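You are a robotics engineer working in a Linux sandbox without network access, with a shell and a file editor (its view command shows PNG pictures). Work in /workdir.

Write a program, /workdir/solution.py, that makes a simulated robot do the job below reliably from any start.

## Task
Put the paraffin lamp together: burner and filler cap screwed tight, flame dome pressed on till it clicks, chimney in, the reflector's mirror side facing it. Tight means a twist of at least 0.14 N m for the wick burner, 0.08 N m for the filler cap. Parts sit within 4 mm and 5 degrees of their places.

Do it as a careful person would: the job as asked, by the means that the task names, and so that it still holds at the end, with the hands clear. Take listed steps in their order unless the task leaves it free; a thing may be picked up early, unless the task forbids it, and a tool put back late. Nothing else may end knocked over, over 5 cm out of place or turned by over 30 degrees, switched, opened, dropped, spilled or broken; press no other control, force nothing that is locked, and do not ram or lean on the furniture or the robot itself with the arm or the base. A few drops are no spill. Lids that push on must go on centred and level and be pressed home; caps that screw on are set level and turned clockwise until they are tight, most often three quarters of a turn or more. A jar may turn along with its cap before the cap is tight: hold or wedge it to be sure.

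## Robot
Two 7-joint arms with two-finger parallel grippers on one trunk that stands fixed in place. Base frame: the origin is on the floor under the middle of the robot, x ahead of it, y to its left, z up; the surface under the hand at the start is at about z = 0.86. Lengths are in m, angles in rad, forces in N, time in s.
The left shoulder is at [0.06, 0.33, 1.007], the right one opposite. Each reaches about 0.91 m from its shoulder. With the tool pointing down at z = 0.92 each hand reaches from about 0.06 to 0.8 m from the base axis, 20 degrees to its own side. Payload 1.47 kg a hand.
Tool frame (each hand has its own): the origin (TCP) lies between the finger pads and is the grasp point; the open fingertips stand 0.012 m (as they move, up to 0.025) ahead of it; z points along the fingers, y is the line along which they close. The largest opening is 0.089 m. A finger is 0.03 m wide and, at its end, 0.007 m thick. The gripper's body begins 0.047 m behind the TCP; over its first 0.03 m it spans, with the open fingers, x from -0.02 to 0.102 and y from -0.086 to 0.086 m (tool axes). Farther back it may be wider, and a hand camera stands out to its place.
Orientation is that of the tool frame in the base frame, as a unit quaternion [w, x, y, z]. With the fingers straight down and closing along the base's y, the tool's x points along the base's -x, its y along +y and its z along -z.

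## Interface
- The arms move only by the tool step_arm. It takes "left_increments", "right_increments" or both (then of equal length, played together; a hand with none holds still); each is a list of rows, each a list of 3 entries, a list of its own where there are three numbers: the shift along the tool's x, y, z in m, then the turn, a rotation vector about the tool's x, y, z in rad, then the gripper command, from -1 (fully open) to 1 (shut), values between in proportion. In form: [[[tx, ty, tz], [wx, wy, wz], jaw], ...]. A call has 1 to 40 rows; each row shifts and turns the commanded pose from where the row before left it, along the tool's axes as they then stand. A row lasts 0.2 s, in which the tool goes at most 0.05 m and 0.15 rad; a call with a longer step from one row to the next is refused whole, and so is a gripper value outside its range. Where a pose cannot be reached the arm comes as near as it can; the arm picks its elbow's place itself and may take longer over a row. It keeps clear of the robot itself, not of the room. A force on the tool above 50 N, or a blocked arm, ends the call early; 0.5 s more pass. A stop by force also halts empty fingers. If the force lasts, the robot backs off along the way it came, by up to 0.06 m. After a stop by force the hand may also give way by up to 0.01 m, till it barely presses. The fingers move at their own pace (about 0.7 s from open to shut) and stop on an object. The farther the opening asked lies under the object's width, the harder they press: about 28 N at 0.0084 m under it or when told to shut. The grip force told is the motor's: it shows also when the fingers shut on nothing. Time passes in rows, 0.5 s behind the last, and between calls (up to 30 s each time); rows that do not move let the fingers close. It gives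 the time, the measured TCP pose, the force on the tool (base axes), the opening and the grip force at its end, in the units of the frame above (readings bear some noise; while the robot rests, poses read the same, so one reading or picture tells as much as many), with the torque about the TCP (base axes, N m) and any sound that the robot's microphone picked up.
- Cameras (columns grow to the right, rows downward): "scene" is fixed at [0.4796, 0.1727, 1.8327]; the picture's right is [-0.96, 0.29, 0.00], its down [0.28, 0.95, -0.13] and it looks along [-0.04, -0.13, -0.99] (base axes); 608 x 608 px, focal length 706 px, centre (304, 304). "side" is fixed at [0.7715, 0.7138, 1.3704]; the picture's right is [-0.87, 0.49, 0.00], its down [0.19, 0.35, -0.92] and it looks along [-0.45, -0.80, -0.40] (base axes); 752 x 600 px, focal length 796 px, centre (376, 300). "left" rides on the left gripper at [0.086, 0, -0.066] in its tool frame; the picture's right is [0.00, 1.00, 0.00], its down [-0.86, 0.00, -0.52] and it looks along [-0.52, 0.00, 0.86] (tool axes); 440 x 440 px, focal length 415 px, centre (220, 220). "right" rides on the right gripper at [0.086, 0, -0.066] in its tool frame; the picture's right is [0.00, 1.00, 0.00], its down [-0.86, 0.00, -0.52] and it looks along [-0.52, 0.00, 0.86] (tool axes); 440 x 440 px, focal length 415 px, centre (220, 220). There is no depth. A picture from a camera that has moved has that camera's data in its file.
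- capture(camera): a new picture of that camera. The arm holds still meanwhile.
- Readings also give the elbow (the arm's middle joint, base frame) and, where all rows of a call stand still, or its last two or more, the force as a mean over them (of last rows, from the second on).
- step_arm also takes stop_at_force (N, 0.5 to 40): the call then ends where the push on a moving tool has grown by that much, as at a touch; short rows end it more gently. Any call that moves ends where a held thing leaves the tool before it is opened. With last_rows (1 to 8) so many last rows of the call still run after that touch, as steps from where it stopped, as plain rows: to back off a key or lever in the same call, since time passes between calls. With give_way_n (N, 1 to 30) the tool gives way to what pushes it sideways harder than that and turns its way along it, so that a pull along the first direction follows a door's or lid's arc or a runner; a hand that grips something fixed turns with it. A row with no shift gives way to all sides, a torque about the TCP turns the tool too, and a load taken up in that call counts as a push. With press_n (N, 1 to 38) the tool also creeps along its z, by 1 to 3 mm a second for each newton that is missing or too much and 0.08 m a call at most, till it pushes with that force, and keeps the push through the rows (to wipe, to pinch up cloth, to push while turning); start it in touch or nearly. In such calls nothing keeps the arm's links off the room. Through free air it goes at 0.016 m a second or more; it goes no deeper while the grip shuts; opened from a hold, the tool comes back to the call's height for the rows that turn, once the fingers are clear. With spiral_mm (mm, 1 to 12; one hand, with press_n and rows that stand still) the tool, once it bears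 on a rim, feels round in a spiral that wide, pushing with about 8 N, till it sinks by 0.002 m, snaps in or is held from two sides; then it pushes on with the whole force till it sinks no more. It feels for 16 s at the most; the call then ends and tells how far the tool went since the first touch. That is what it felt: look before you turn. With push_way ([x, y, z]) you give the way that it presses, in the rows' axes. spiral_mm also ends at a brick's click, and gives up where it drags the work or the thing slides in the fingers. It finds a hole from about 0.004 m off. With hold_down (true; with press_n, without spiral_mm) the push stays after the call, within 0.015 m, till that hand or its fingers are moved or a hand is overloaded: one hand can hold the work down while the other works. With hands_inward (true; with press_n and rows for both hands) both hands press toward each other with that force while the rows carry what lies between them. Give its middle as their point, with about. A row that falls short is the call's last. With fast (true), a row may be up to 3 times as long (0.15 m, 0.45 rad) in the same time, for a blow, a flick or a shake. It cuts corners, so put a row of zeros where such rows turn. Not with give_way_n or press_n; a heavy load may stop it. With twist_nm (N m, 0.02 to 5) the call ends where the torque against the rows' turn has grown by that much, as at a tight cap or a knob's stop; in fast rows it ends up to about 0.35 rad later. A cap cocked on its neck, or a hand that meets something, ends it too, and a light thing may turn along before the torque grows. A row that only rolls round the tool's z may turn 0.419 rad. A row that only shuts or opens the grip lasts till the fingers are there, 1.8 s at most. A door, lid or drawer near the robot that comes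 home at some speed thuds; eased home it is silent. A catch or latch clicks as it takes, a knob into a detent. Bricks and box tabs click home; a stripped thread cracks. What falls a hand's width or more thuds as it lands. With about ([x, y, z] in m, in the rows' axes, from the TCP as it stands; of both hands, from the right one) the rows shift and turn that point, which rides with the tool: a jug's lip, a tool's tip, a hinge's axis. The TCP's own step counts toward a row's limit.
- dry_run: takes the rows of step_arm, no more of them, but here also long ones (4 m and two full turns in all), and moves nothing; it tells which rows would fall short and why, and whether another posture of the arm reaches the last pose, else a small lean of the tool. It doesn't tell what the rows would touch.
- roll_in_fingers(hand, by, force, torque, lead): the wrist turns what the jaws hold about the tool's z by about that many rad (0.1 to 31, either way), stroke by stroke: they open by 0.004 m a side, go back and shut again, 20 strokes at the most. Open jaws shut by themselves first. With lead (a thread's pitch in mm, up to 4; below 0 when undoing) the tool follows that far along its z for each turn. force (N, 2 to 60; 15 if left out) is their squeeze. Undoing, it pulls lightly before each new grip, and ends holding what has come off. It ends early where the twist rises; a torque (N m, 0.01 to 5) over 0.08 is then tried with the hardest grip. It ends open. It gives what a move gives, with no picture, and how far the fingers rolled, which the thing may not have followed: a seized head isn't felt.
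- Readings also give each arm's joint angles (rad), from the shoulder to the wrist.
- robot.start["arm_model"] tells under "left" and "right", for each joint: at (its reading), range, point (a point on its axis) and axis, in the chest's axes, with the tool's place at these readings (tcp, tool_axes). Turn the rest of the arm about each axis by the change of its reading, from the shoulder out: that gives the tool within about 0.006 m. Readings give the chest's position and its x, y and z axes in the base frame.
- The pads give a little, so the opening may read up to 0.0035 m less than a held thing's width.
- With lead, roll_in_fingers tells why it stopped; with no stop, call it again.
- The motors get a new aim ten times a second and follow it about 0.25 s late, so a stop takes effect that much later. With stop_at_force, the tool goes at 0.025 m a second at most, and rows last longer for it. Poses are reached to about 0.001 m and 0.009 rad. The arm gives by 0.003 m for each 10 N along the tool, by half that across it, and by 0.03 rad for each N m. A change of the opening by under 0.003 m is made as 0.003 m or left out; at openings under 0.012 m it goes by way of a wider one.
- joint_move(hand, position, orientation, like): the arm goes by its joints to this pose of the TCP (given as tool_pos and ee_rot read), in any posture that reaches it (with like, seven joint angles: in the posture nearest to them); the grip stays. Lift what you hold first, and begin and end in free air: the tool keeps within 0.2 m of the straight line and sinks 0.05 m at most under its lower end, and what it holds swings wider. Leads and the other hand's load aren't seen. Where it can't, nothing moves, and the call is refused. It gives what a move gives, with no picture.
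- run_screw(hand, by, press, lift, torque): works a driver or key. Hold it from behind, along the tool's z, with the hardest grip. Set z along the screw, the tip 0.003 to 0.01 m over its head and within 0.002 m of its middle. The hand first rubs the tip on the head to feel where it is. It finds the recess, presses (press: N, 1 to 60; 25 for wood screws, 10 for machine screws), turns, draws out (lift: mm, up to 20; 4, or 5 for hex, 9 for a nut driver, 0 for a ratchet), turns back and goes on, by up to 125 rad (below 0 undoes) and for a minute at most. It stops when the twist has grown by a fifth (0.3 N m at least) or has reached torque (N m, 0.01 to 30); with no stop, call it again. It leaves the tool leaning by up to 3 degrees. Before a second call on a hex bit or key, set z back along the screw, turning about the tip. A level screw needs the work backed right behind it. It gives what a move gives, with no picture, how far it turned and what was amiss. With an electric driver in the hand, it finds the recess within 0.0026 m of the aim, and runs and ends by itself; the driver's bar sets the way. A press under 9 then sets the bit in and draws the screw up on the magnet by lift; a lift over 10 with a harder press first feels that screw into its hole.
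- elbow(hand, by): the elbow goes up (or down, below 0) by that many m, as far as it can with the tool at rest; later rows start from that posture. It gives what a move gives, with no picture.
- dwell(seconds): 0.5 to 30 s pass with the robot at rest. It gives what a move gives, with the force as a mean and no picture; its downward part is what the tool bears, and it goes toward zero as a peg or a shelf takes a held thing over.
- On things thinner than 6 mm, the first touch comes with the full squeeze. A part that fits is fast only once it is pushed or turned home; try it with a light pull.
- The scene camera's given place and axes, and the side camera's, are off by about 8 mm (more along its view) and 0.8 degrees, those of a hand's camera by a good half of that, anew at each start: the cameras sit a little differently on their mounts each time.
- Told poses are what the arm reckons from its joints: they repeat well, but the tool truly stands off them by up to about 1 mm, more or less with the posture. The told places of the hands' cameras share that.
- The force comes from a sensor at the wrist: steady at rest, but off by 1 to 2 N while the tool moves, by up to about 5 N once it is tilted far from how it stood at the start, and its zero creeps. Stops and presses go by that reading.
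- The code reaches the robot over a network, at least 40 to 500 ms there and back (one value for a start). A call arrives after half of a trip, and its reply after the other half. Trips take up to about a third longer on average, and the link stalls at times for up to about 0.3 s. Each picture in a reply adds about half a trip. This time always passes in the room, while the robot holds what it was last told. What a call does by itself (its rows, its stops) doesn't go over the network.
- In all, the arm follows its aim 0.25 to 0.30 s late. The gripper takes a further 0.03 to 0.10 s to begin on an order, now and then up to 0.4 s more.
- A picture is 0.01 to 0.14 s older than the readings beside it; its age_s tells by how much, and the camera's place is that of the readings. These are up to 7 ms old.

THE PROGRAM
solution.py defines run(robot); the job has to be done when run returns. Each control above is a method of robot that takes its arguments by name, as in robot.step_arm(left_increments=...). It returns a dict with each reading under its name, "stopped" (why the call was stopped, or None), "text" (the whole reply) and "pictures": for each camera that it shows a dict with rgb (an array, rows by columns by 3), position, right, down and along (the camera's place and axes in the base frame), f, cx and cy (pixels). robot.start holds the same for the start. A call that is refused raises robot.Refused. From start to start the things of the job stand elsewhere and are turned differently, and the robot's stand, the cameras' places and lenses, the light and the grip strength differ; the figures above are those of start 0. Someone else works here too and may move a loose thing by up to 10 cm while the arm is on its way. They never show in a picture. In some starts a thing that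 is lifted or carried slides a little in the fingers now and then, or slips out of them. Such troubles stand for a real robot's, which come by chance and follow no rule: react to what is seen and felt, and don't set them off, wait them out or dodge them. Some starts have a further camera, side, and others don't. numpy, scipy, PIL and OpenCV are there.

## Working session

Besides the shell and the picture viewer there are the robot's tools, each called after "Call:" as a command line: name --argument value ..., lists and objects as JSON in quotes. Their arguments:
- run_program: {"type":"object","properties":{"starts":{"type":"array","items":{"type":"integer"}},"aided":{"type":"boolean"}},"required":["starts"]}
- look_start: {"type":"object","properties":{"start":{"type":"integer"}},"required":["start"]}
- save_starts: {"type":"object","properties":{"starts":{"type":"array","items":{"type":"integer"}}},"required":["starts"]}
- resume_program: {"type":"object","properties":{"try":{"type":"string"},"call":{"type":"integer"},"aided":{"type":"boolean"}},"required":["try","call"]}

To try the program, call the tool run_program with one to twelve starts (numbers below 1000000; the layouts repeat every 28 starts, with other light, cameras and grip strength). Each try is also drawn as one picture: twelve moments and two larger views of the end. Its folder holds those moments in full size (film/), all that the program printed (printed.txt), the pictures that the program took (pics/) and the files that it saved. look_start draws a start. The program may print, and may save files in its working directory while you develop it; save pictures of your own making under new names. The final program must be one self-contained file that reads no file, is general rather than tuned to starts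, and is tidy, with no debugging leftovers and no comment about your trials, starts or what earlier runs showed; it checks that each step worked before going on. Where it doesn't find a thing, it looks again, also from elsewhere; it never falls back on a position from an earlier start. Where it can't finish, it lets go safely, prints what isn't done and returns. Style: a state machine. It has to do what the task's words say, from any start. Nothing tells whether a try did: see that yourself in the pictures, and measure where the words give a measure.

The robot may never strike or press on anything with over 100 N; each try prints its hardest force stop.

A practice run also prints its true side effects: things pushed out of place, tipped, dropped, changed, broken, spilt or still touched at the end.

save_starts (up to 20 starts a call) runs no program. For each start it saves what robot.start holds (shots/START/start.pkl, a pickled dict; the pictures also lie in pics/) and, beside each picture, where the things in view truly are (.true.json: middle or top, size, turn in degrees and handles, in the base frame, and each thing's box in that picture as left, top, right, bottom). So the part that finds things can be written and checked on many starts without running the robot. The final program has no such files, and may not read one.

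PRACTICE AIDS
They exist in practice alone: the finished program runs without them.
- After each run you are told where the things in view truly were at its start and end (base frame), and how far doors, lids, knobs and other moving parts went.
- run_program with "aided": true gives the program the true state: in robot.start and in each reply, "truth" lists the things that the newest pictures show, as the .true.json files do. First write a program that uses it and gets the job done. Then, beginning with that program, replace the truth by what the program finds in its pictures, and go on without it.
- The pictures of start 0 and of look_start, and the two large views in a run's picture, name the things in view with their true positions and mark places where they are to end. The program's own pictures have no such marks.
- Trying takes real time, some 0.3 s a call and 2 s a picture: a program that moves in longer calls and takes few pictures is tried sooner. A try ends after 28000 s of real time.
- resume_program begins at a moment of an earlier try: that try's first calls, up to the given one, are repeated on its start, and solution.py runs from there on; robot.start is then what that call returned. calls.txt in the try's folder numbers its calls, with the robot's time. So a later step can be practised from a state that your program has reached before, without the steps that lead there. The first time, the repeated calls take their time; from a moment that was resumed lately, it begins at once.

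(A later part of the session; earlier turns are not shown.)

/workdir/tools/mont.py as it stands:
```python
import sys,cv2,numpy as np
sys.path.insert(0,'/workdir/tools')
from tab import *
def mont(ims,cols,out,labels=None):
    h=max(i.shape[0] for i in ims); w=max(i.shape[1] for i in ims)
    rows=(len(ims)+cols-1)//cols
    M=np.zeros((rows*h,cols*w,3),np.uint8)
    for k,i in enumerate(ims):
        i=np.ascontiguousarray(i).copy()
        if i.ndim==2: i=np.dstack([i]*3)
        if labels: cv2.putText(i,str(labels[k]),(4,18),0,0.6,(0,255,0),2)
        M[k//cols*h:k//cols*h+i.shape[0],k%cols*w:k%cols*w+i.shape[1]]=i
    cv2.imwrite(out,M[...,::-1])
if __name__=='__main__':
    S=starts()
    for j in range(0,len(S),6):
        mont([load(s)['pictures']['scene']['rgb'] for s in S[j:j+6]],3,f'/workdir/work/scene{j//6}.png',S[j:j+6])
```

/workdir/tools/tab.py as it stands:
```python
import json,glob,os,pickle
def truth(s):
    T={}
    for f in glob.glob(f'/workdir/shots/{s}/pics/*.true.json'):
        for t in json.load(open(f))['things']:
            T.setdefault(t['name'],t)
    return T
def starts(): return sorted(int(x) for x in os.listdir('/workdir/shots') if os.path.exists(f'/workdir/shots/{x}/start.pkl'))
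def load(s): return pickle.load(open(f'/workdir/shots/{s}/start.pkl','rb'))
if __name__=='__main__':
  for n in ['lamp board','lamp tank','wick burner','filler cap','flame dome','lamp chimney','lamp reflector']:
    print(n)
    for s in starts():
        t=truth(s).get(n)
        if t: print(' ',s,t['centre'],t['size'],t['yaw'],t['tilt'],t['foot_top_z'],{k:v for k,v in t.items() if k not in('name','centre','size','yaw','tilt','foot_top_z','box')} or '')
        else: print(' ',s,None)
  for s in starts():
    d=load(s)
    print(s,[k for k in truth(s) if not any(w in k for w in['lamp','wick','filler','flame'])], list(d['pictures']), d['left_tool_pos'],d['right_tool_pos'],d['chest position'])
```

View /workdir/work/m.png

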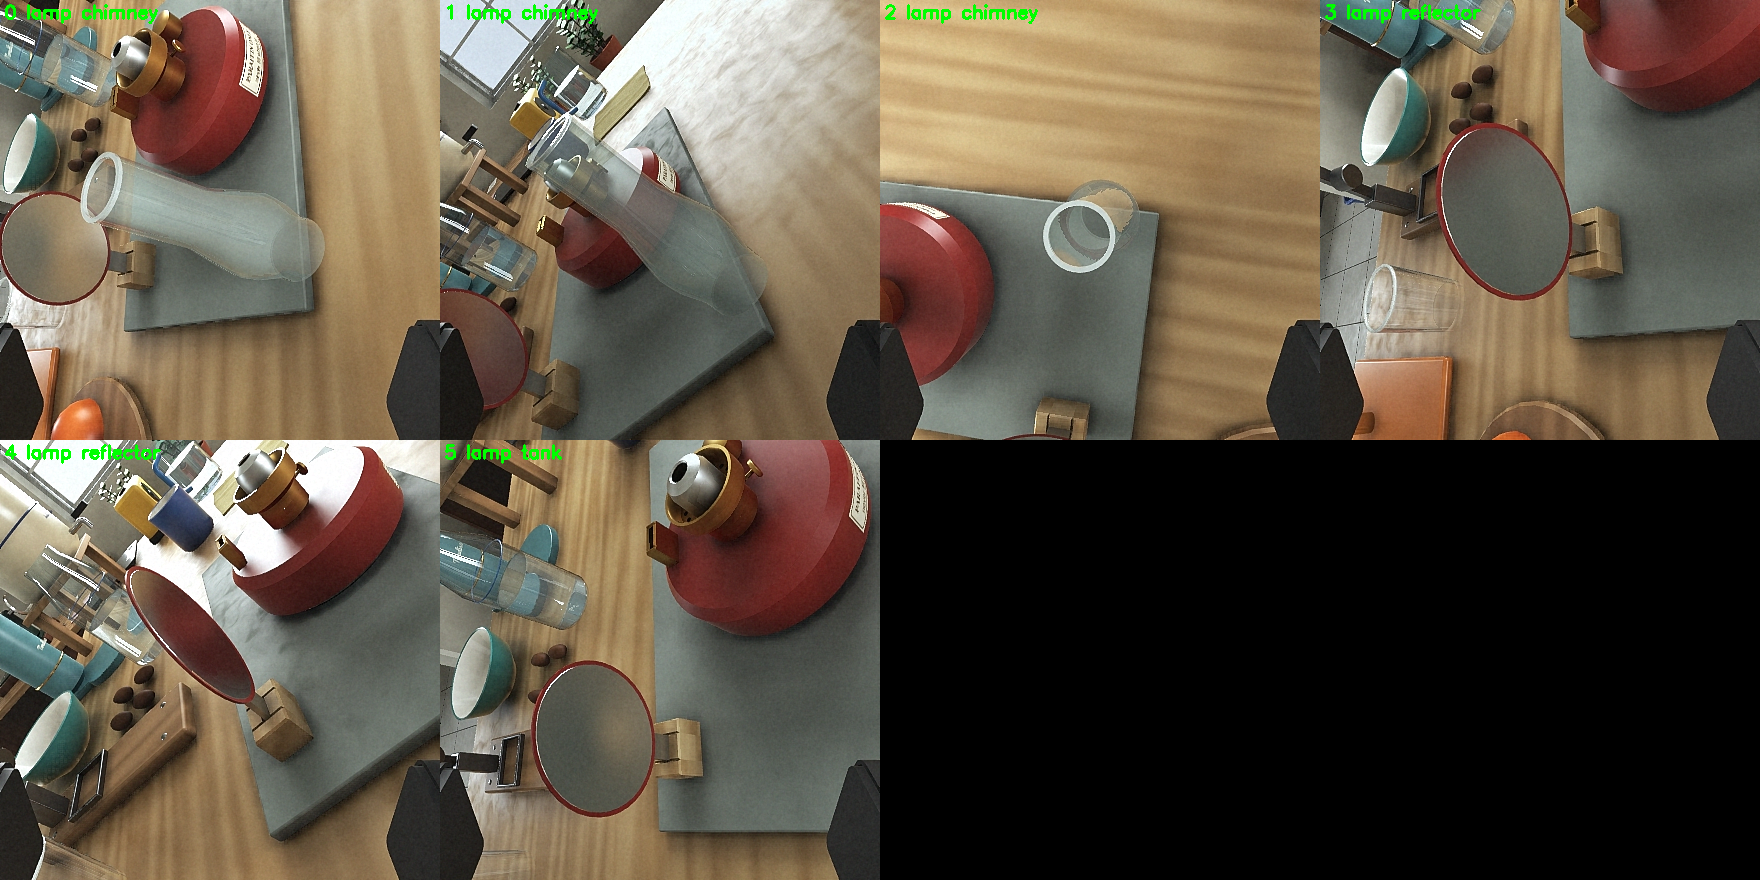

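View /workdir/start0/pics/000_scene.png

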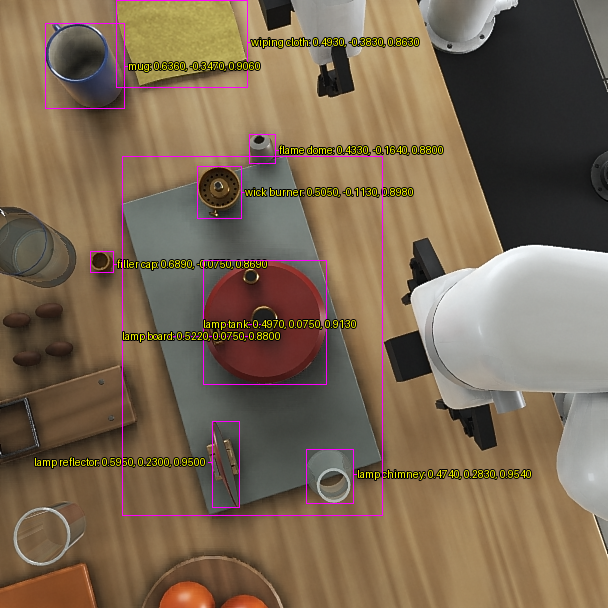

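View /workdir/start0/pics/000_side.png

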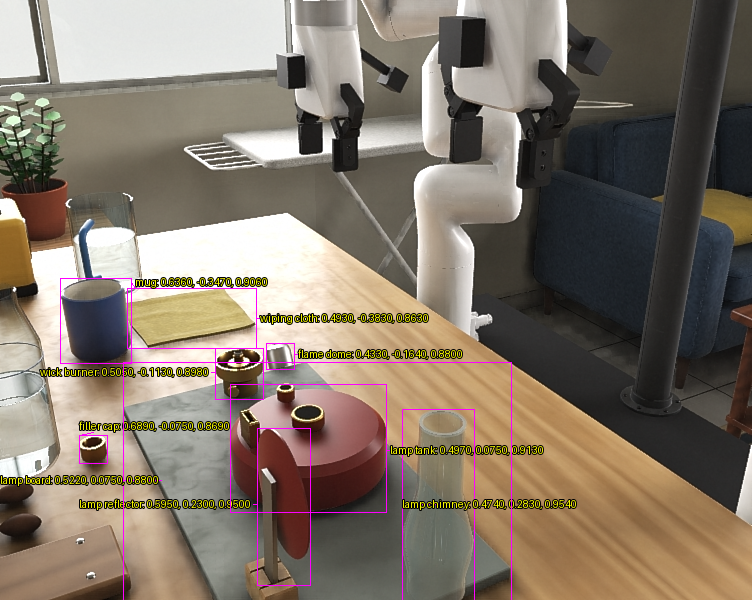

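```bash
cd /workdir; python - <<'E'
import sys; sys.path.insert(0,'tools')
from tab import *
for s in starts():
    T=truth(s); o=f'{s:2d} '
    t=T['lamp tank']; o+=f"T({t['centre'][0]:.3f},{t['centre'][1]:.3f},y{t['yaw']}) "
    for n,k in [('wick burner','B'),('filler cap','C'),('flame dome','D'),('lamp chimney','G')]:
        t=T.get(n)
        o+=f"{k}({t['centre'][0]:.3f},{t['centre'][1]:.3f},{t['centre'][2]:.3f},y{t['yaw']},t{t['tilt']}) " if t else k+' none '
    print(o)
d=load(0); print(d['arm_model']['left']); print(d.keys())
print(truth(0).keys())
for k,v in truth(0).items(): print(v)
E
cat work/g2.py
```

```text
 0 T(0.497,0.075,y-90.0) B(0.505,-0.113,0.898,y146.0,t0) C(0.689,-0.075,0.869,y-75.0,t180) D(0.433,-0.164,0.880,y-8.0,t24) G(0.474,0.283,0.954,y-158.0,t0) 
 1 T(0.597,-0.025,y-90.0) B(0.528,-0.241,0.898,y-13.0,t0) C(0.710,-0.059,0.881,y-38.0,t0) D(0.599,-0.207,0.887,y-19.0,t0) G(0.618,0.151,0.954,y-76.0,t0) 
 2 T(0.597,0.025,y-90.0) B(0.538,-0.214,0.892,y-9.0,t30) C(0.638,0.213,0.881,y-11.0,t0) D(0.695,-0.211,0.881,y-137.0,t27) G(0.361,0.178,0.886,y86.0,t96) 
 4 T(0.547,-0.025,y-90.0) B(0.716,-0.122,0.892,y-7.0,t18) C(0.485,0.112,0.881,y-13.0,t0) D(0.708,-0.215,0.881,y19.0,t27) G(0.459,-0.178,0.954,y-5.0,t0) 
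 5 T(0.497,0.075,y-90.0) B(0.607,-0.060,0.898,y-124.0,t0) C(0.655,0.061,0.875,y-110.0,t33) D(0.573,-0.144,0.887,y0.0,t0) G(0.499,0.420,0.887,y-168.0,t96) 
 6 T(0.547,-0.025,y-90.0) B(0.508,-0.270,0.886,y-69.0,t0) C(0.484,-0.180,0.881,y25.0,t0) D(0.663,-0.160,0.887,y58.0,t0) G(0.457,0.149,0.954,y77.0,t0) 
 7 T(0.547,0.125,y-90.0) B(0.490,-0.069,0.898,y17.0,t0) C(0.581,-0.055,0.881,y137.0,t0) D(0.651,-0.155,0.875,y-135.0,t180) G(0.432,0.504,0.887,y-69.0,t96) 
 8 T(0.547,0.125,y-90.0) B(0.581,-0.091,0.898,y-53.0,t0) C(0.628,0.015,0.881,y-70.0,t0) D(0.677,0.002,0.887,y88.0,t0) G(0.536,0.337,0.954,y19.0,t0) 
 9 T(0.547,0.025,y-90.0) B(0.484,-0.154,0.898,y-99.0,t0) C(0.623,-0.242,0.869,y-83.0,t180) D(0.682,-0.179,0.887,y2.0,t0) G(0.460,0.382,0.887,y2.0,t96) 
10 T(0.597,-0.025,y-90.0) B(0.458,-0.151,0.889,y79.0,t74) C(0.717,-0.266,0.869,y88.0,t0) D(0.602,-0.308,0.875,y118.0,t180) G(0.628,0.120,0.954,y112.0,t0) 
11 T(0.497,0.025,y-90.0) B(0.638,-0.170,0.898,y-41.0,t0) C(0.628,0.043,0.881,y127.0,t0) D(0.358,-0.217,0.875,y72.0,t180) G(0.495,0.241,0.954,y-167.0,t0) 
12 T(0.497,0.075,y-90.0) B(0.388,-0.154,0.892,y-127.0,t19) C(0.442,0.225,0.881,y-47.0,t0) D(0.499,-0.162,0.880,y138.0,t26) G(0.398,0.435,0.887,y179.0,t96) 
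13 T(0.547,0.025,y-90.0) B(0.462,-0.119,0.898,y-115.0,t0) C(0.685,0.213,0.881,y158.0,t0) D(0.656,-0.258,0.875,y-126.0,t180) G(0.594,0.374,0.887,y-176.0,t96) 
14 T(0.597,0.075,y-90.0) B(0.538,-0.116,0.898,y-153.0,t0) C(0.485,0.097,0.869,y-73.0,t0) D(0.712,0.044,0.887,y12.0,t0) G(0.355,0.272,0.887,y92.0,t96) 
15 T(0.497,0.025,y-90.0) B(0.661,-0.050,0.893,y-102.0,t22) C(0.546,0.216,0.881,y78.0,t0) D(0.498,-0.192,0.887,y74.0,t0) G(0.273,0.188,0.887,y-73.0,t96) 
16 T(0.597,-0.025,y-90.0) B(0.730,-0.201,0.898,y-145.0,t0) C(0.545,-0.292,0.869,y-12.0,t180) D(0.483,0.007,0.875,y-75.0,t0) G(0.512,0.123,0.954,y-38.0,t0) 
17 T(0.547,0.125,y-90.0) B(0.542,-0.090,0.898,y68.0,t0) C(0.671,0.142,0.881,y76.0,t0) D(0.709,0.059,0.881,y-170.0,t25) G(0.565,0.277,0.954,y-177.0,t0) 
18 T(0.547,0.075,y-90.0) B(0.622,-0.184,0.889,y176.0,t75) C(0.438,-0.091,0.874,y0.0,t30) D(0.446,-0.150,0.881,y66.0,t26) G(0.829,0.314,0.889,y-81.0,t89) 
19 T(0.547,-0.025,y-90.0) B(0.717,-0.139,0.892,y6.0,t19) C(0.592,-0.258,0.875,y-104.0,t31) D(0.684,-0.205,0.887,y-78.0,t0) G(0.531,0.169,0.954,y6.0,t0) 
20 T(0.597,0.075,y-90.0) B(0.624,-0.168,0.886,y-97.0,t0) C(0.489,-0.050,0.875,y-103.0,t33) D(0.697,-0.108,0.887,y-113.0,t0) G(0.618,0.204,0.954,y105.0,t0) 
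21 T(0.597,-0.025,y-90.0) B(0.723,-0.279,0.886,y-16.0,t74) C(0.524,-0.269,0.869,y-128.0,t0) D(0.571,-0.305,0.875,y116.0,t180) G(0.627,0.344,0.887,y-175.0,t96) 
22 T(0.597,-0.025,y-90.0) B(0.515,-0.213,0.898,y40.0,t0) C(0.578,0.084,0.881,y167.0,t0) D(0.605,-0.230,0.887,y70.0,t0) G(0.513,0.318,0.887,y-4.0,t96) 
23 T(0.547,0.025,y-90.0) B(0.646,-0.129,0.898,y52.0,t0) C(0.587,0.156,0.881,y-8.0,t0) D(0.690,0.065,0.887,y94.0,t0) G(0.500,0.234,0.954,y81.0,t0) 
24 T(0.547,-0.025,y-90.0) B(0.551,0.149,0.898,y-119.0,t0) C(0.650,-0.220,0.881,y-96.0,t0) D(0.558,-0.222,0.887,y-117.0,t0) G(0.311,0.132,0.886,y-96.0,t96) 
25 T(0.497,-0.025,y-90.0) B(0.378,-0.224,0.892,y101.0,t18) C(0.594,-0.259,0.875,y29.0,t31) D(0.622,-0.025,0.887,y108.0,t0) G(0.479,0.115,0.954,y87.0,t0) 
26 T(0.547,-0.075,y-90.0) B(0.493,-0.267,0.898,y-103.0,t0) C(0.705,-0.107,0.875,y155.0,t32) D(0.663,-0.257,0.887,y-89.0,t0) G(0.508,0.289,0.886,y178.0,t96) 
27 T(0.547,-0.025,y-90.0) B(0.531,-0.215,0.898,y-15.0,t0) C(0.685,0.112,0.881,y66.0,t0) D(0.691,-0.225,0.887,y-57.0,t0) G(0.529,0.109,0.954,y-166.0,t0) 
31 T(0.547,0.075,y-90.0) B(0.545,-0.170,0.892,y141.0,t18) C(0.691,-0.062,0.881,y111.0,t0) D(0.642,-0.227,0.877,y167.0,t90) G(0.818,-0.021,0.886,y115.0,t96) 
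{'at': [0.9526, -0.41015, -0.30875, 1.72124, -0.12566, 1.81113, -2.50437], 'range': [[-3.05433, 3.05433], [-2.02458, 2.05949], [-3.05433, 3.05433], [-0.05236, 3.15905], [-3.05433, 3.05433], [-1.65806, 3.10669], [-3.05433, 3.05433]], 'point': [[0.06, 0.33, 0.0], [0.06, 0.33, 0.0], [-0.0077, 0.4252, 0.2687], [0.0319, 0.3971, 0.2886], [0.2901, 0.2176, 0.4449], [0.2901, 0.2176, 0.4449], [0.3512, 0.1724, 0.3479]], 'axis': [[0.0, 0.0, -1.0], [0.8149, 0.5796, 0.0], [0.2311, -0.3249, -0.9171], [0.6149, 0.7793, -0.1211], [-0.7801, 0.5786, -0.238], [0.5956, 0.8033, 0.0006], [-0.0003, -0.0005, 1.0]], 'slides': [False, False, False, False, False, False, False], 'tcp': [0.3513, 0.1724, 0.1981], 'tool_axes': [[-1.0, 0.0007, -0.0003], [0.0007, 1.0, 0.0005], [0.0003, 0.0005, -1.0]]}
dict_keys(['stopped', 'text', 'time_s', 'left_tool_pos', 'left_ee_rot', 'left_wrist_force', 'left_wrist_torque', 'left_gripper_width', 'left_gripper_force', 'left_joint angles', 'left_elbow', 'right_tool_pos', 'right_ee_rot', 'right_wrist_force', 'right_wrist_torque', 'right_gripper_width', 'right_gripper_force', 'right_joint angles', 'right_elbow', 'chest position', 'chest axes', 'pictures', 'arm_model'])
dict_keys(['lamp chimney', 'lamp reflector', 'filler cap', 'wick burner', 'flame dome', 'lamp tank', 'wiping cloth', 'lamp board', 'mug'])
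{'name': 'lamp chimney', 'centre': [0.474, 0.283, 0.954], 'size': [0.059, 0.059, 0.165], 'yaw': -158.0, 'tilt': 0, 'foot_top_z': [0.872, 1.037], 'box': [402, 409, 474, 600]}
{'name': 'lamp reflector', 'centre': [0.595, 0.23, 0.95], 'size': [0.104, 0.014, 0.157], 'yaw': -90.0, 'tilt': 2, 'foot_top_z': [0.872, 1.029], 'box': [257, 428, 310, 585]}
{'name': 'filler cap', 'centre': [0.689, -0.075, 0.869], 'size': [0.027, 0.027, 0.018], 'yaw': -75.0, 'tilt': 180, 'foot_top_z': [0.86, 0.878], 'box': [79, 435, 107, 463]}
{'name': 'wick burner', 'centre': [0.505, -0.113, 0.898], 'size': [0.058, 0.063, 0.053], 'yaw': 146.0, 'tilt': 0, 'foot_top_z': [0.872, 0.925], 'box': [215, 348, 263, 399]}
{'name': 'flame dome', 'centre': [0.433, -0.164, 0.88], 'size': [0.033, 0.033, 0.03], 'yaw': -8.0, 'tilt': 24, 'foot_top_z': [0.859, 0.902], 'box': [266, 343, 294, 369]}
{'name': 'lamp tank', 'centre': [0.497, 0.075, 0.913], 'size': [0.16, 0.16, 0.082], 'yaw': -90.0, 'tilt': 0, 'foot_top_z': [0.872, 0.954], 'box': [230, 384, 386, 512]}
{'name': 'wiping cloth', 'centre': [0.493, -0.383, 0.863], 'corners': [[0.572, -0.306, 0.863], [0.415, -0.299, 0.866], [0.41, -0.456, 0.863], [0.567, -0.464, 0.865]], 'top_z': 0.866, 'own_corners': [[0.415, -0.299, 0.866], [0.41, -0.456, 0.863], [0.567, -0.464, 0.865], [0.572, -0.306, 0.863]], 'lies_open': 1.0, 'box': [127, 288, 256, 348]}
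{'name': 'lamp board', 'centre': [0.522, 0.075, 0.88], 'size': [0.44, 0.24, 0.04], 'yaw': -90.0, 'tilt': 0, 'foot_top_z': [0.86, 0.9], 'box': [123, 362, 511, 600]}
{'name': 'mug', 'centre': [0.636, -0.347, 0.906], 'size': [0.118, 0.078, 0.092], 'yaw': -70.0, 'tilt': 0, 'foot_top_z': [0.86, 0.952], 'box': [60, 278, 131, 363]}
from geo0 import *
L=pickle.load(open('/workdir/runs/004_start6/log.pkl','rb'))
L2=pickle.load(open('/workdir/runs/007_start6/log.pkl','rb'))
views=[V(l['pic']) for l in L[:16]]
def q2R(q): return Rot.from_quat([q[1],q[2],q[3],q[0]]).as_matrix()
for i in (1,2,4,8,9,11,15,16,18):
    l=L2[i]; R=q2R(l['read']['right_ee_rot']); p=np.array(l['read']['right_tool_pos']); pic=dict(l['pic'])
    pic['position']=R.T@(pic['position']-p)
    for k in('right','down','along'): pic[k]=R.T@pic[k]
    v=V(pic); v.cam='cam' if l['cam']=='right' else f'l{i}_'; views.append(v)
mm=0.001
x=pickle.load(open('x6.pkl','rb'))
x.update(b_r0=20.8,b_z0=21.5,b_z1=28.3,b_r1=29,b_z2=44,b_ri=26.7,b_zf=31,b_rb=13.7,b_zb=39.,b_rt=5.7,b_zt=49,b_rw=4,b_r0i=17.8,
 d_r=16.5,d_z0=20.4,d_z1=27,d_r1=14.3,d_rt=7.2,d_ri=15,c_ri=10.6,c_h=17.5,
 hb0=0,hb1=0,hb2=51,hc0=0,hc1=0,hc2=30,hd0=0,hd1=0,hd2=41)
sig={k:1.5 for k in x}; 
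for k in('tz','bz','dz','cz'): sig[k]=0
for k in('tx','ty','bx','by','dx','dy','cx','cy'): sig[k]=0.5
for c in {getattr(v,'cam','cam') for v in views}:
  for i in range(6): x.setdefault(f'{c}{i}',0); sig[f'{c}{i}']=0.005 if i<3 else 0.003 if c!='cam' else 0.008
for c in {getattr(v,'cam','cam') for v in views}-{'cam'}: x[c+'2']=0.006
up=[0,0,1]
P=lambda *a:np.array(a)*mm
from g1 import tank,neck,fil
bp=lambda x:P((0,12),(x['b_r0i'],12),(x['b_r0i'],0),(x['b_r0'],0),(x['b_r0'],x['b_z0']),(x['b_r1'],x['b_z1']),(x['b_r1'],x['b_z2']),(x['b_ri'],x['b_z2']),(x['b_ri'],x['b_zf']),(x['b_rb'],x['b_zf']),(x['b_rb'],x['b_zb']),(x['b_rt'],x['b_zb']),(x['b_rt'],x['b_zt']),(x['b_rw'],x['b_zt']),(x['b_rw'],53),(0,53))
dp=lambda x:P((x['d_ri'],0),(x['d_r'],0),(x['d_r'],x['d_z0']),(x['d_r1'],x['d_z1']),(x['d_rt'],30),(x['d_rt'],28),(x['d_ri']-2,25),(x['d_ri'],20))
cp=lambda x:P((0,14),(x['c_ri'],14),(x['c_ri'],0),(x['c_r'],0),(x['c_r'],x['c_h']),(0,18))
mk=lambda pose:(solid(pose[0],bp,[2,3,4,5,6,7,9,10,14],[3,4,5,11]),solid(pose[1],dp,[0,1,3,4],[1,2]),solid(pose[2],cp,[2,3,4],[3]))
bur,dome,cap=mk([lambda x,k=k:(P(x[k+'x'],x[k+'y'],x[k+'z']),up) for k in'bdc'])
bur2,dome2,cap2=mk([lambda x,k=k:(P(x[f'h{k}0'],x[f'h{k}1'],x[f'h{k}2']),[0,0,-1]) for k in'bdc'])
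parts=[(tank,[6,7,8,9]),(neck,[6,7,8,9]),(fil,[6,7,8,9]),(bur,[0,1,2,3,5]),(dome,[10,11,12]),(cap,[13,14,15]),(bur2,[16,17,18]),(cap2,[19,20,21]),(dome2,[22,23,24])]
x=bundle(views,parts,x,{k:v for k,v in sig.items() if k[:3]=='cam' or k[0] in 'lh'},(12,8,6),False)
x=bundle(views,parts,x,sig,(5,4,3,2,2),False)
print({k:round(float(v),4 if k[:3]=='cam' else 1) for k,v in x.items() if k[0]!='l'})
pickle.dump(x,open('x6b.pkl','wb'))
show(views,parts,x,[(1,3),(3,3),(16,6),(11,4),(22,8),(20,7)])
```

```bash
cd /workdir; python - <<'E'
import sys; sys.path.insert(0,'tools')
from mont import *
S=[0,1,2,4,5,6,7,8,9,10,11,12]
mont([cv2.resize(load(s)['pictures']['scene']['rgb'],(480,480),interpolation=cv2.INTER_AREA) for s in S],4,'work/m.png',S)
S=[13,14,15,16,17,18,19,20,21,22,23,31]
mont([cv2.resize(load(s)['pictures']['scene']['rgb'],(480,480),interpolation=cv2.INTER_AREA) for s in S],4,'work/m2.png',S)
E
```

```text
(no output)
```

View /workdir/work/m.png

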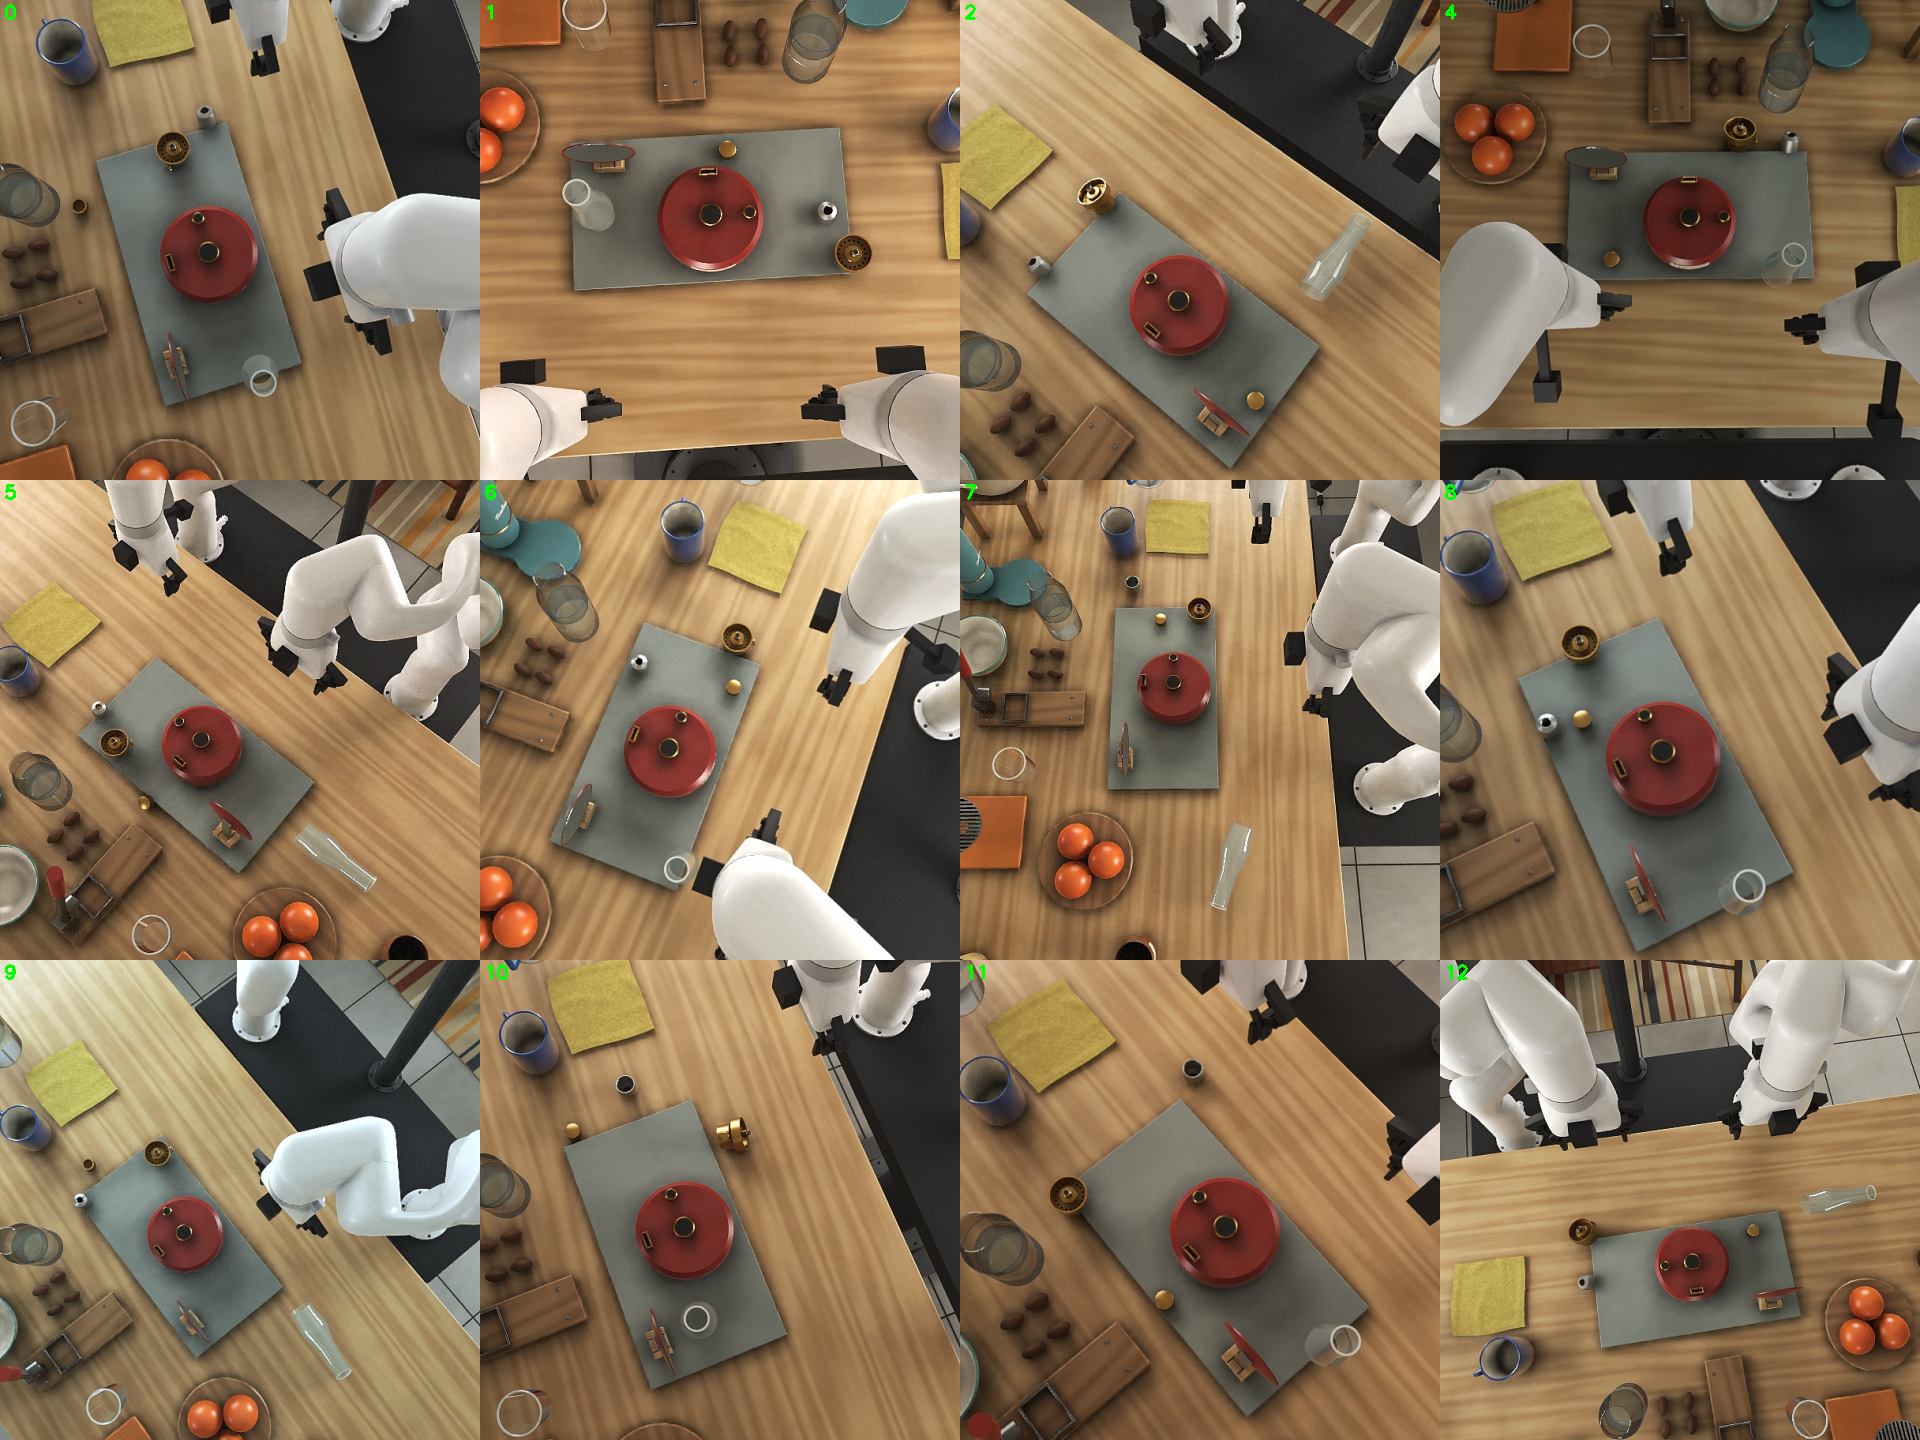

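View /workdir/work/m2.png

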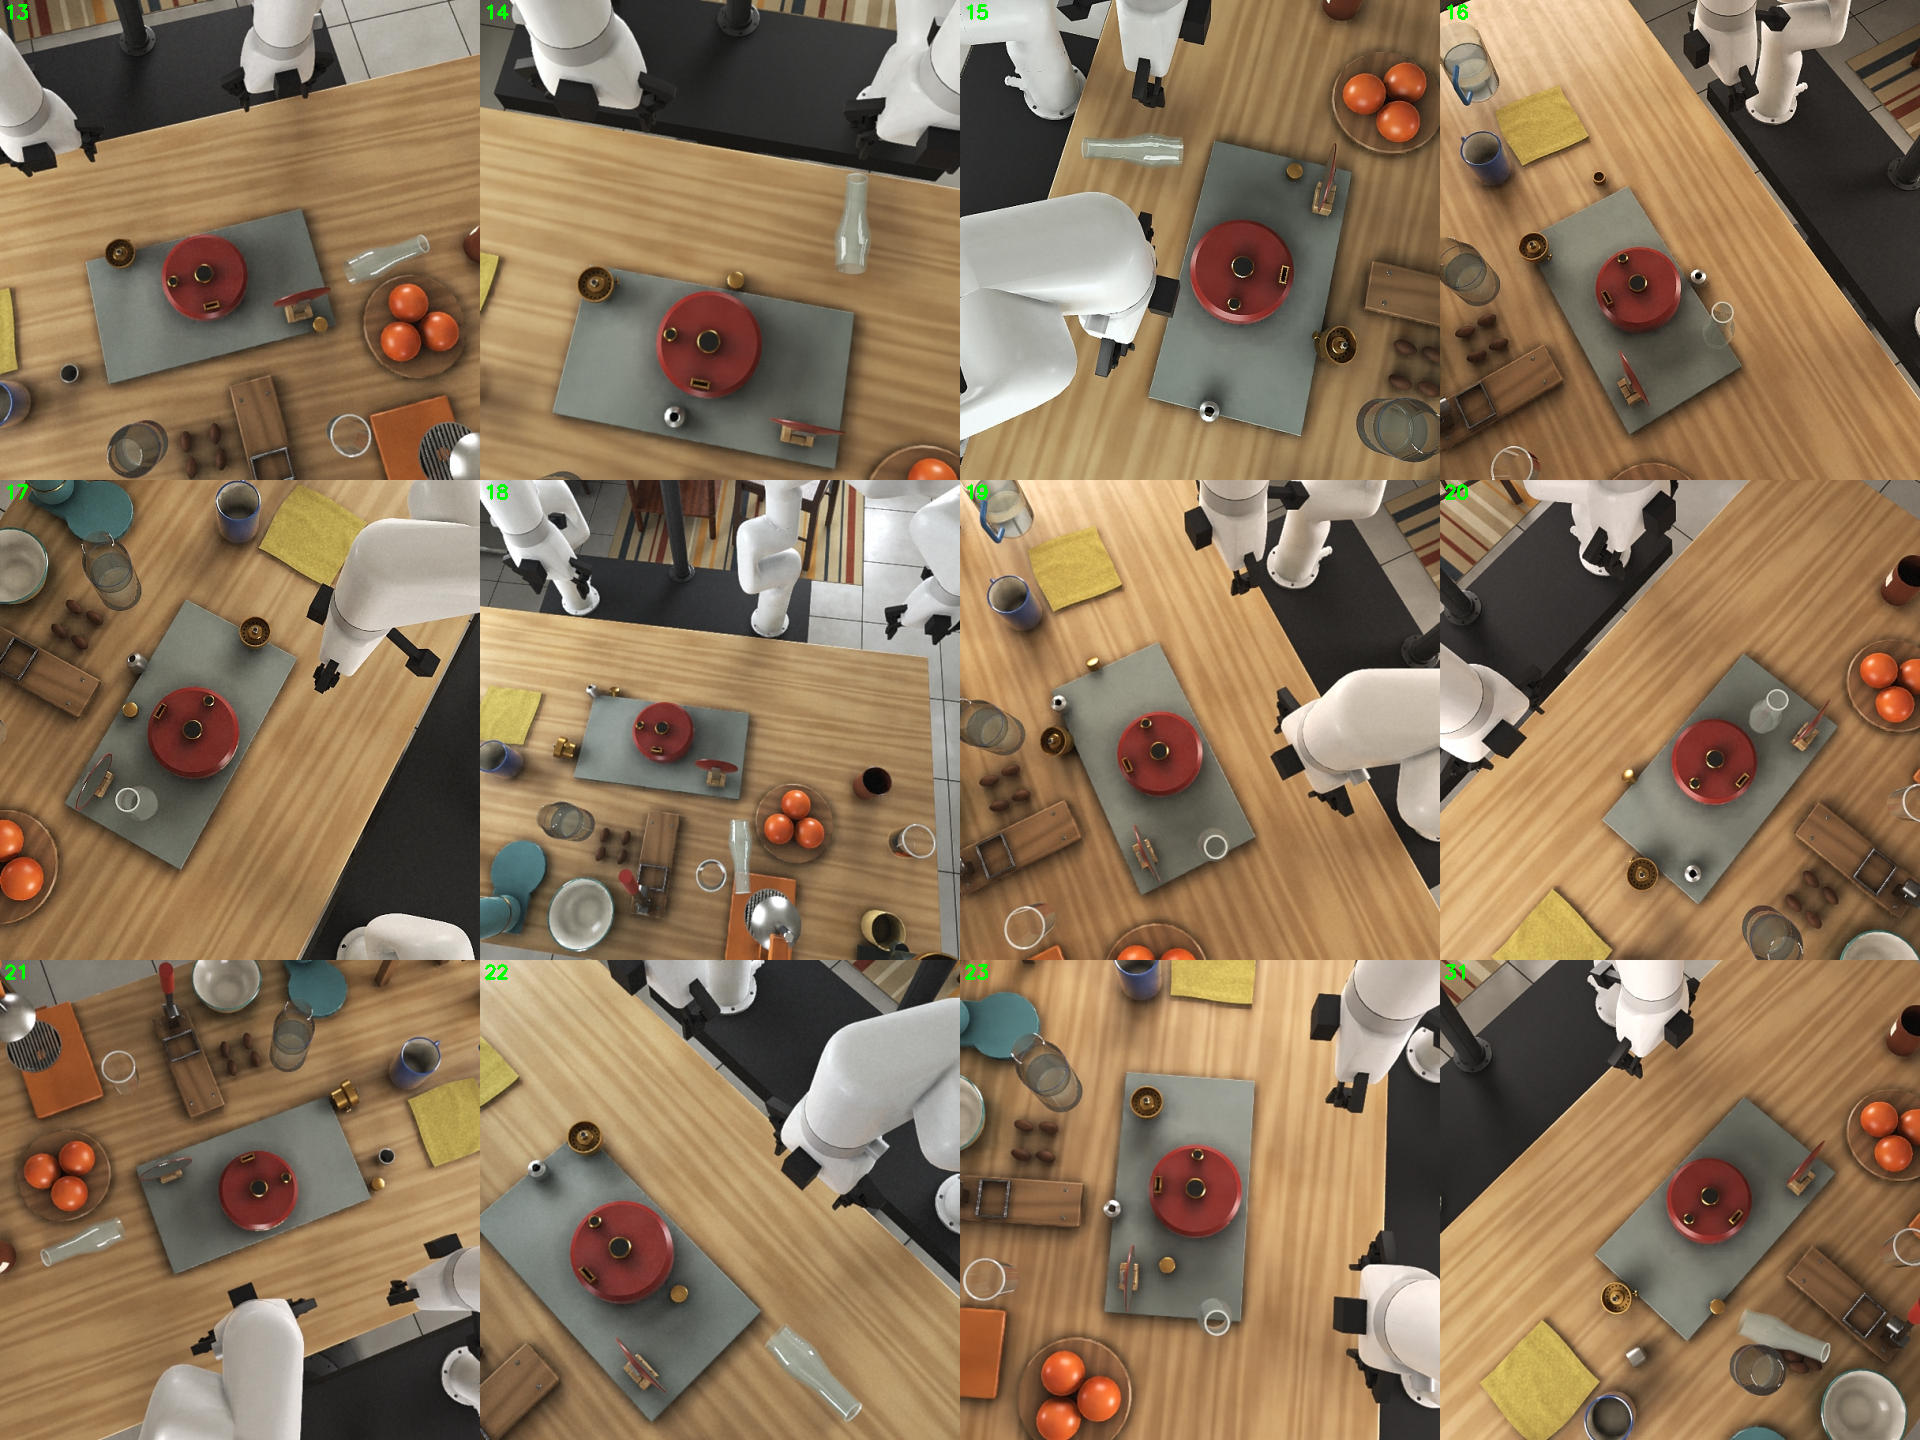

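```bash
cd /workdir; python - <<'E'
import sys,pickle; sys.path.insert(0,'tools')
from mont import *
L=pickle.load(open('runs/010_start6/log.pkl','rb'))
L4=pickle.load(open('runs/004_start6/log.pkl','rb'))
def crop(im,c,h,out=620):
    A=np.array([[out/2/h,0,-(c[0]-h)*out/2/h],[0,out/2/h,-(c[1]-h)*out/2/h]],float)
    return cv2.warpAffine(im,A,(out,out),flags=cv2.INTER_CUBIC)
ims=[crop(L[0]['pic']['rgb'],(205,215),135),crop(L[4]['pic']['rgb'],(225,220),115),crop(L[5]['pic']['rgb'],(200,300),90),crop(L[5]['pic']['rgb'],(235,80),60),crop(L[3]['pic']['rgb'],(260,240),60),crop(load(0)['pictures']['side']['rgb'],(290,500),100)]
mont(ims,3,'work/m.png')
mont([l['pic']['rgb'] for l in L4[6:10]],4,'work/m2.png')
E
cat work/g1.py
```

```text
from geo0 import *
L=pickle.load(open('/workdir/runs/004_start6/log.pkl','rb'))
views=[V(l['pic']) for l in L[:16]]
mm=0.001
x=dict(tx=547,ty=-25,tz=872,R=80,H1=50,Rt=71,H=60,nr=17.5,nh=74,nri=15,fr=10.2,fh=74,fri=8,fx=0,fy=-58,
 bx=508,by=-270,bz=860,b_r0=20.5,b_z1=24,b_r1=29,b_z2=40,b_ri=26.5,b_zf=27,b_rb=13,b_zb=37,b_rt=6,b_zt=49,b_rw=4,
 dx=663,dy=-160,dz=872,d_r=16.5,d_z1=22,d_r1=16,d_rt=10,d_ri=7.5,
 cx=484,cy=-180,cz=872,c_r=13.3)
sig={k:2. for k in x}; 
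for k in('tz','bz','dz','cz'): sig[k]=0
for k in('tx','ty','bx','by','dx','dy','cx','cy'): sig[k]=0.3
for i in range(6): x[f'cam{i}']=0; sig[f'cam{i}']=0.005 if i<3 else 0.008
up=[0,0,1]
P=lambda *a:np.array(a)*mm
tank=solid(lambda x:(P(x['tx'],x['ty'],x['tz']),up),lambda x:P((0,0),(x['R'],0),(x['R'],x['H1']),(x['Rt'],x['H']),(0,x['H'])),[1,2,3],[1])
neck=solid(lambda x:(P(x['tx'],x['ty'],x['tz']+x['H']),up),lambda x:P((0,0),(x['nr'],0),(x['nr'],x['nh']-x['H']-2),(x['nri'],x['nh']-x['H']),(0,x['nh']-x['H'])),[1,2,3],[1])
fil=solid(lambda x:(P(x['tx']+x['fx'],x['ty']+x['fy'],x['tz']+x['H']),up),lambda x:P((0,0),(x['fr'],0),(x['fr'],x['fh']-x['H']-2),(x['fri'],x['fh']-x['H']),(0,x['fh']-x['H'])),[1,2,3],[1])
bur=solid(lambda x:(P(x['bx'],x['by'],x['bz']),up),lambda x:P((0,0),(x['b_r0'],0),(x['b_r0'],x['b_z1']),(x['b_r1'],x['b_z1']),(x['b_r1'],x['b_z2']),(x['b_ri'],x['b_z2']),(x['b_ri'],x['b_zf']),(x['b_rb'],x['b_zf']),(x['b_rb'],x['b_zb']),(x['b_rt'],x['b_zb']),(x['b_rt'],x['b_zt']),(x['b_rw'],x['b_zt']),(x['b_rw'],53),(0,53)),[1,3,4,5,7,8,12],[1,3,9])
dome=solid(lambda x:(P(x['dx'],x['dy'],x['dz']),up),lambda x:P((0,0),(x['d_r'],0),(x['d_r1'],x['d_z1']),(x['d_rt'],30),(x['d_ri'],30),(x['d_ri'],10),(0,10)),[1,2,3,4],[1,2])
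cap=solid(lambda x:(P(x['cx'],x['cy'],x['cz']),up),lambda x:P((0,0),(x['c_r'],0),(x['c_r'],18),(0,18)),[1,2],[1])
parts=[(tank,[6,7,8,9]),(neck,[6,7,8,9]),(fil,[6,7,8,9]),(bur,[0,1,2,3,5]),(dome,[10,11,12]),(cap,[13,14,15])]
if __name__=='__main__':
  x=bundle(views,parts,x,{k:v for k,v in sig.items() if k[:3]=='cam'},(16,12,8,6))
  x=bundle(views,parts,x,sig,(6,5,4,3,2,2))
  print({k:round(float(v),4 if k[:3]=='cam' else 1) for k,v in x.items()})
  pickle.dump(x,open('x6.pkl','wb'))
  show(views,parts,x,[(0,3),(1,3),(3,3),(8,1),(11,4),(14,5)])
```

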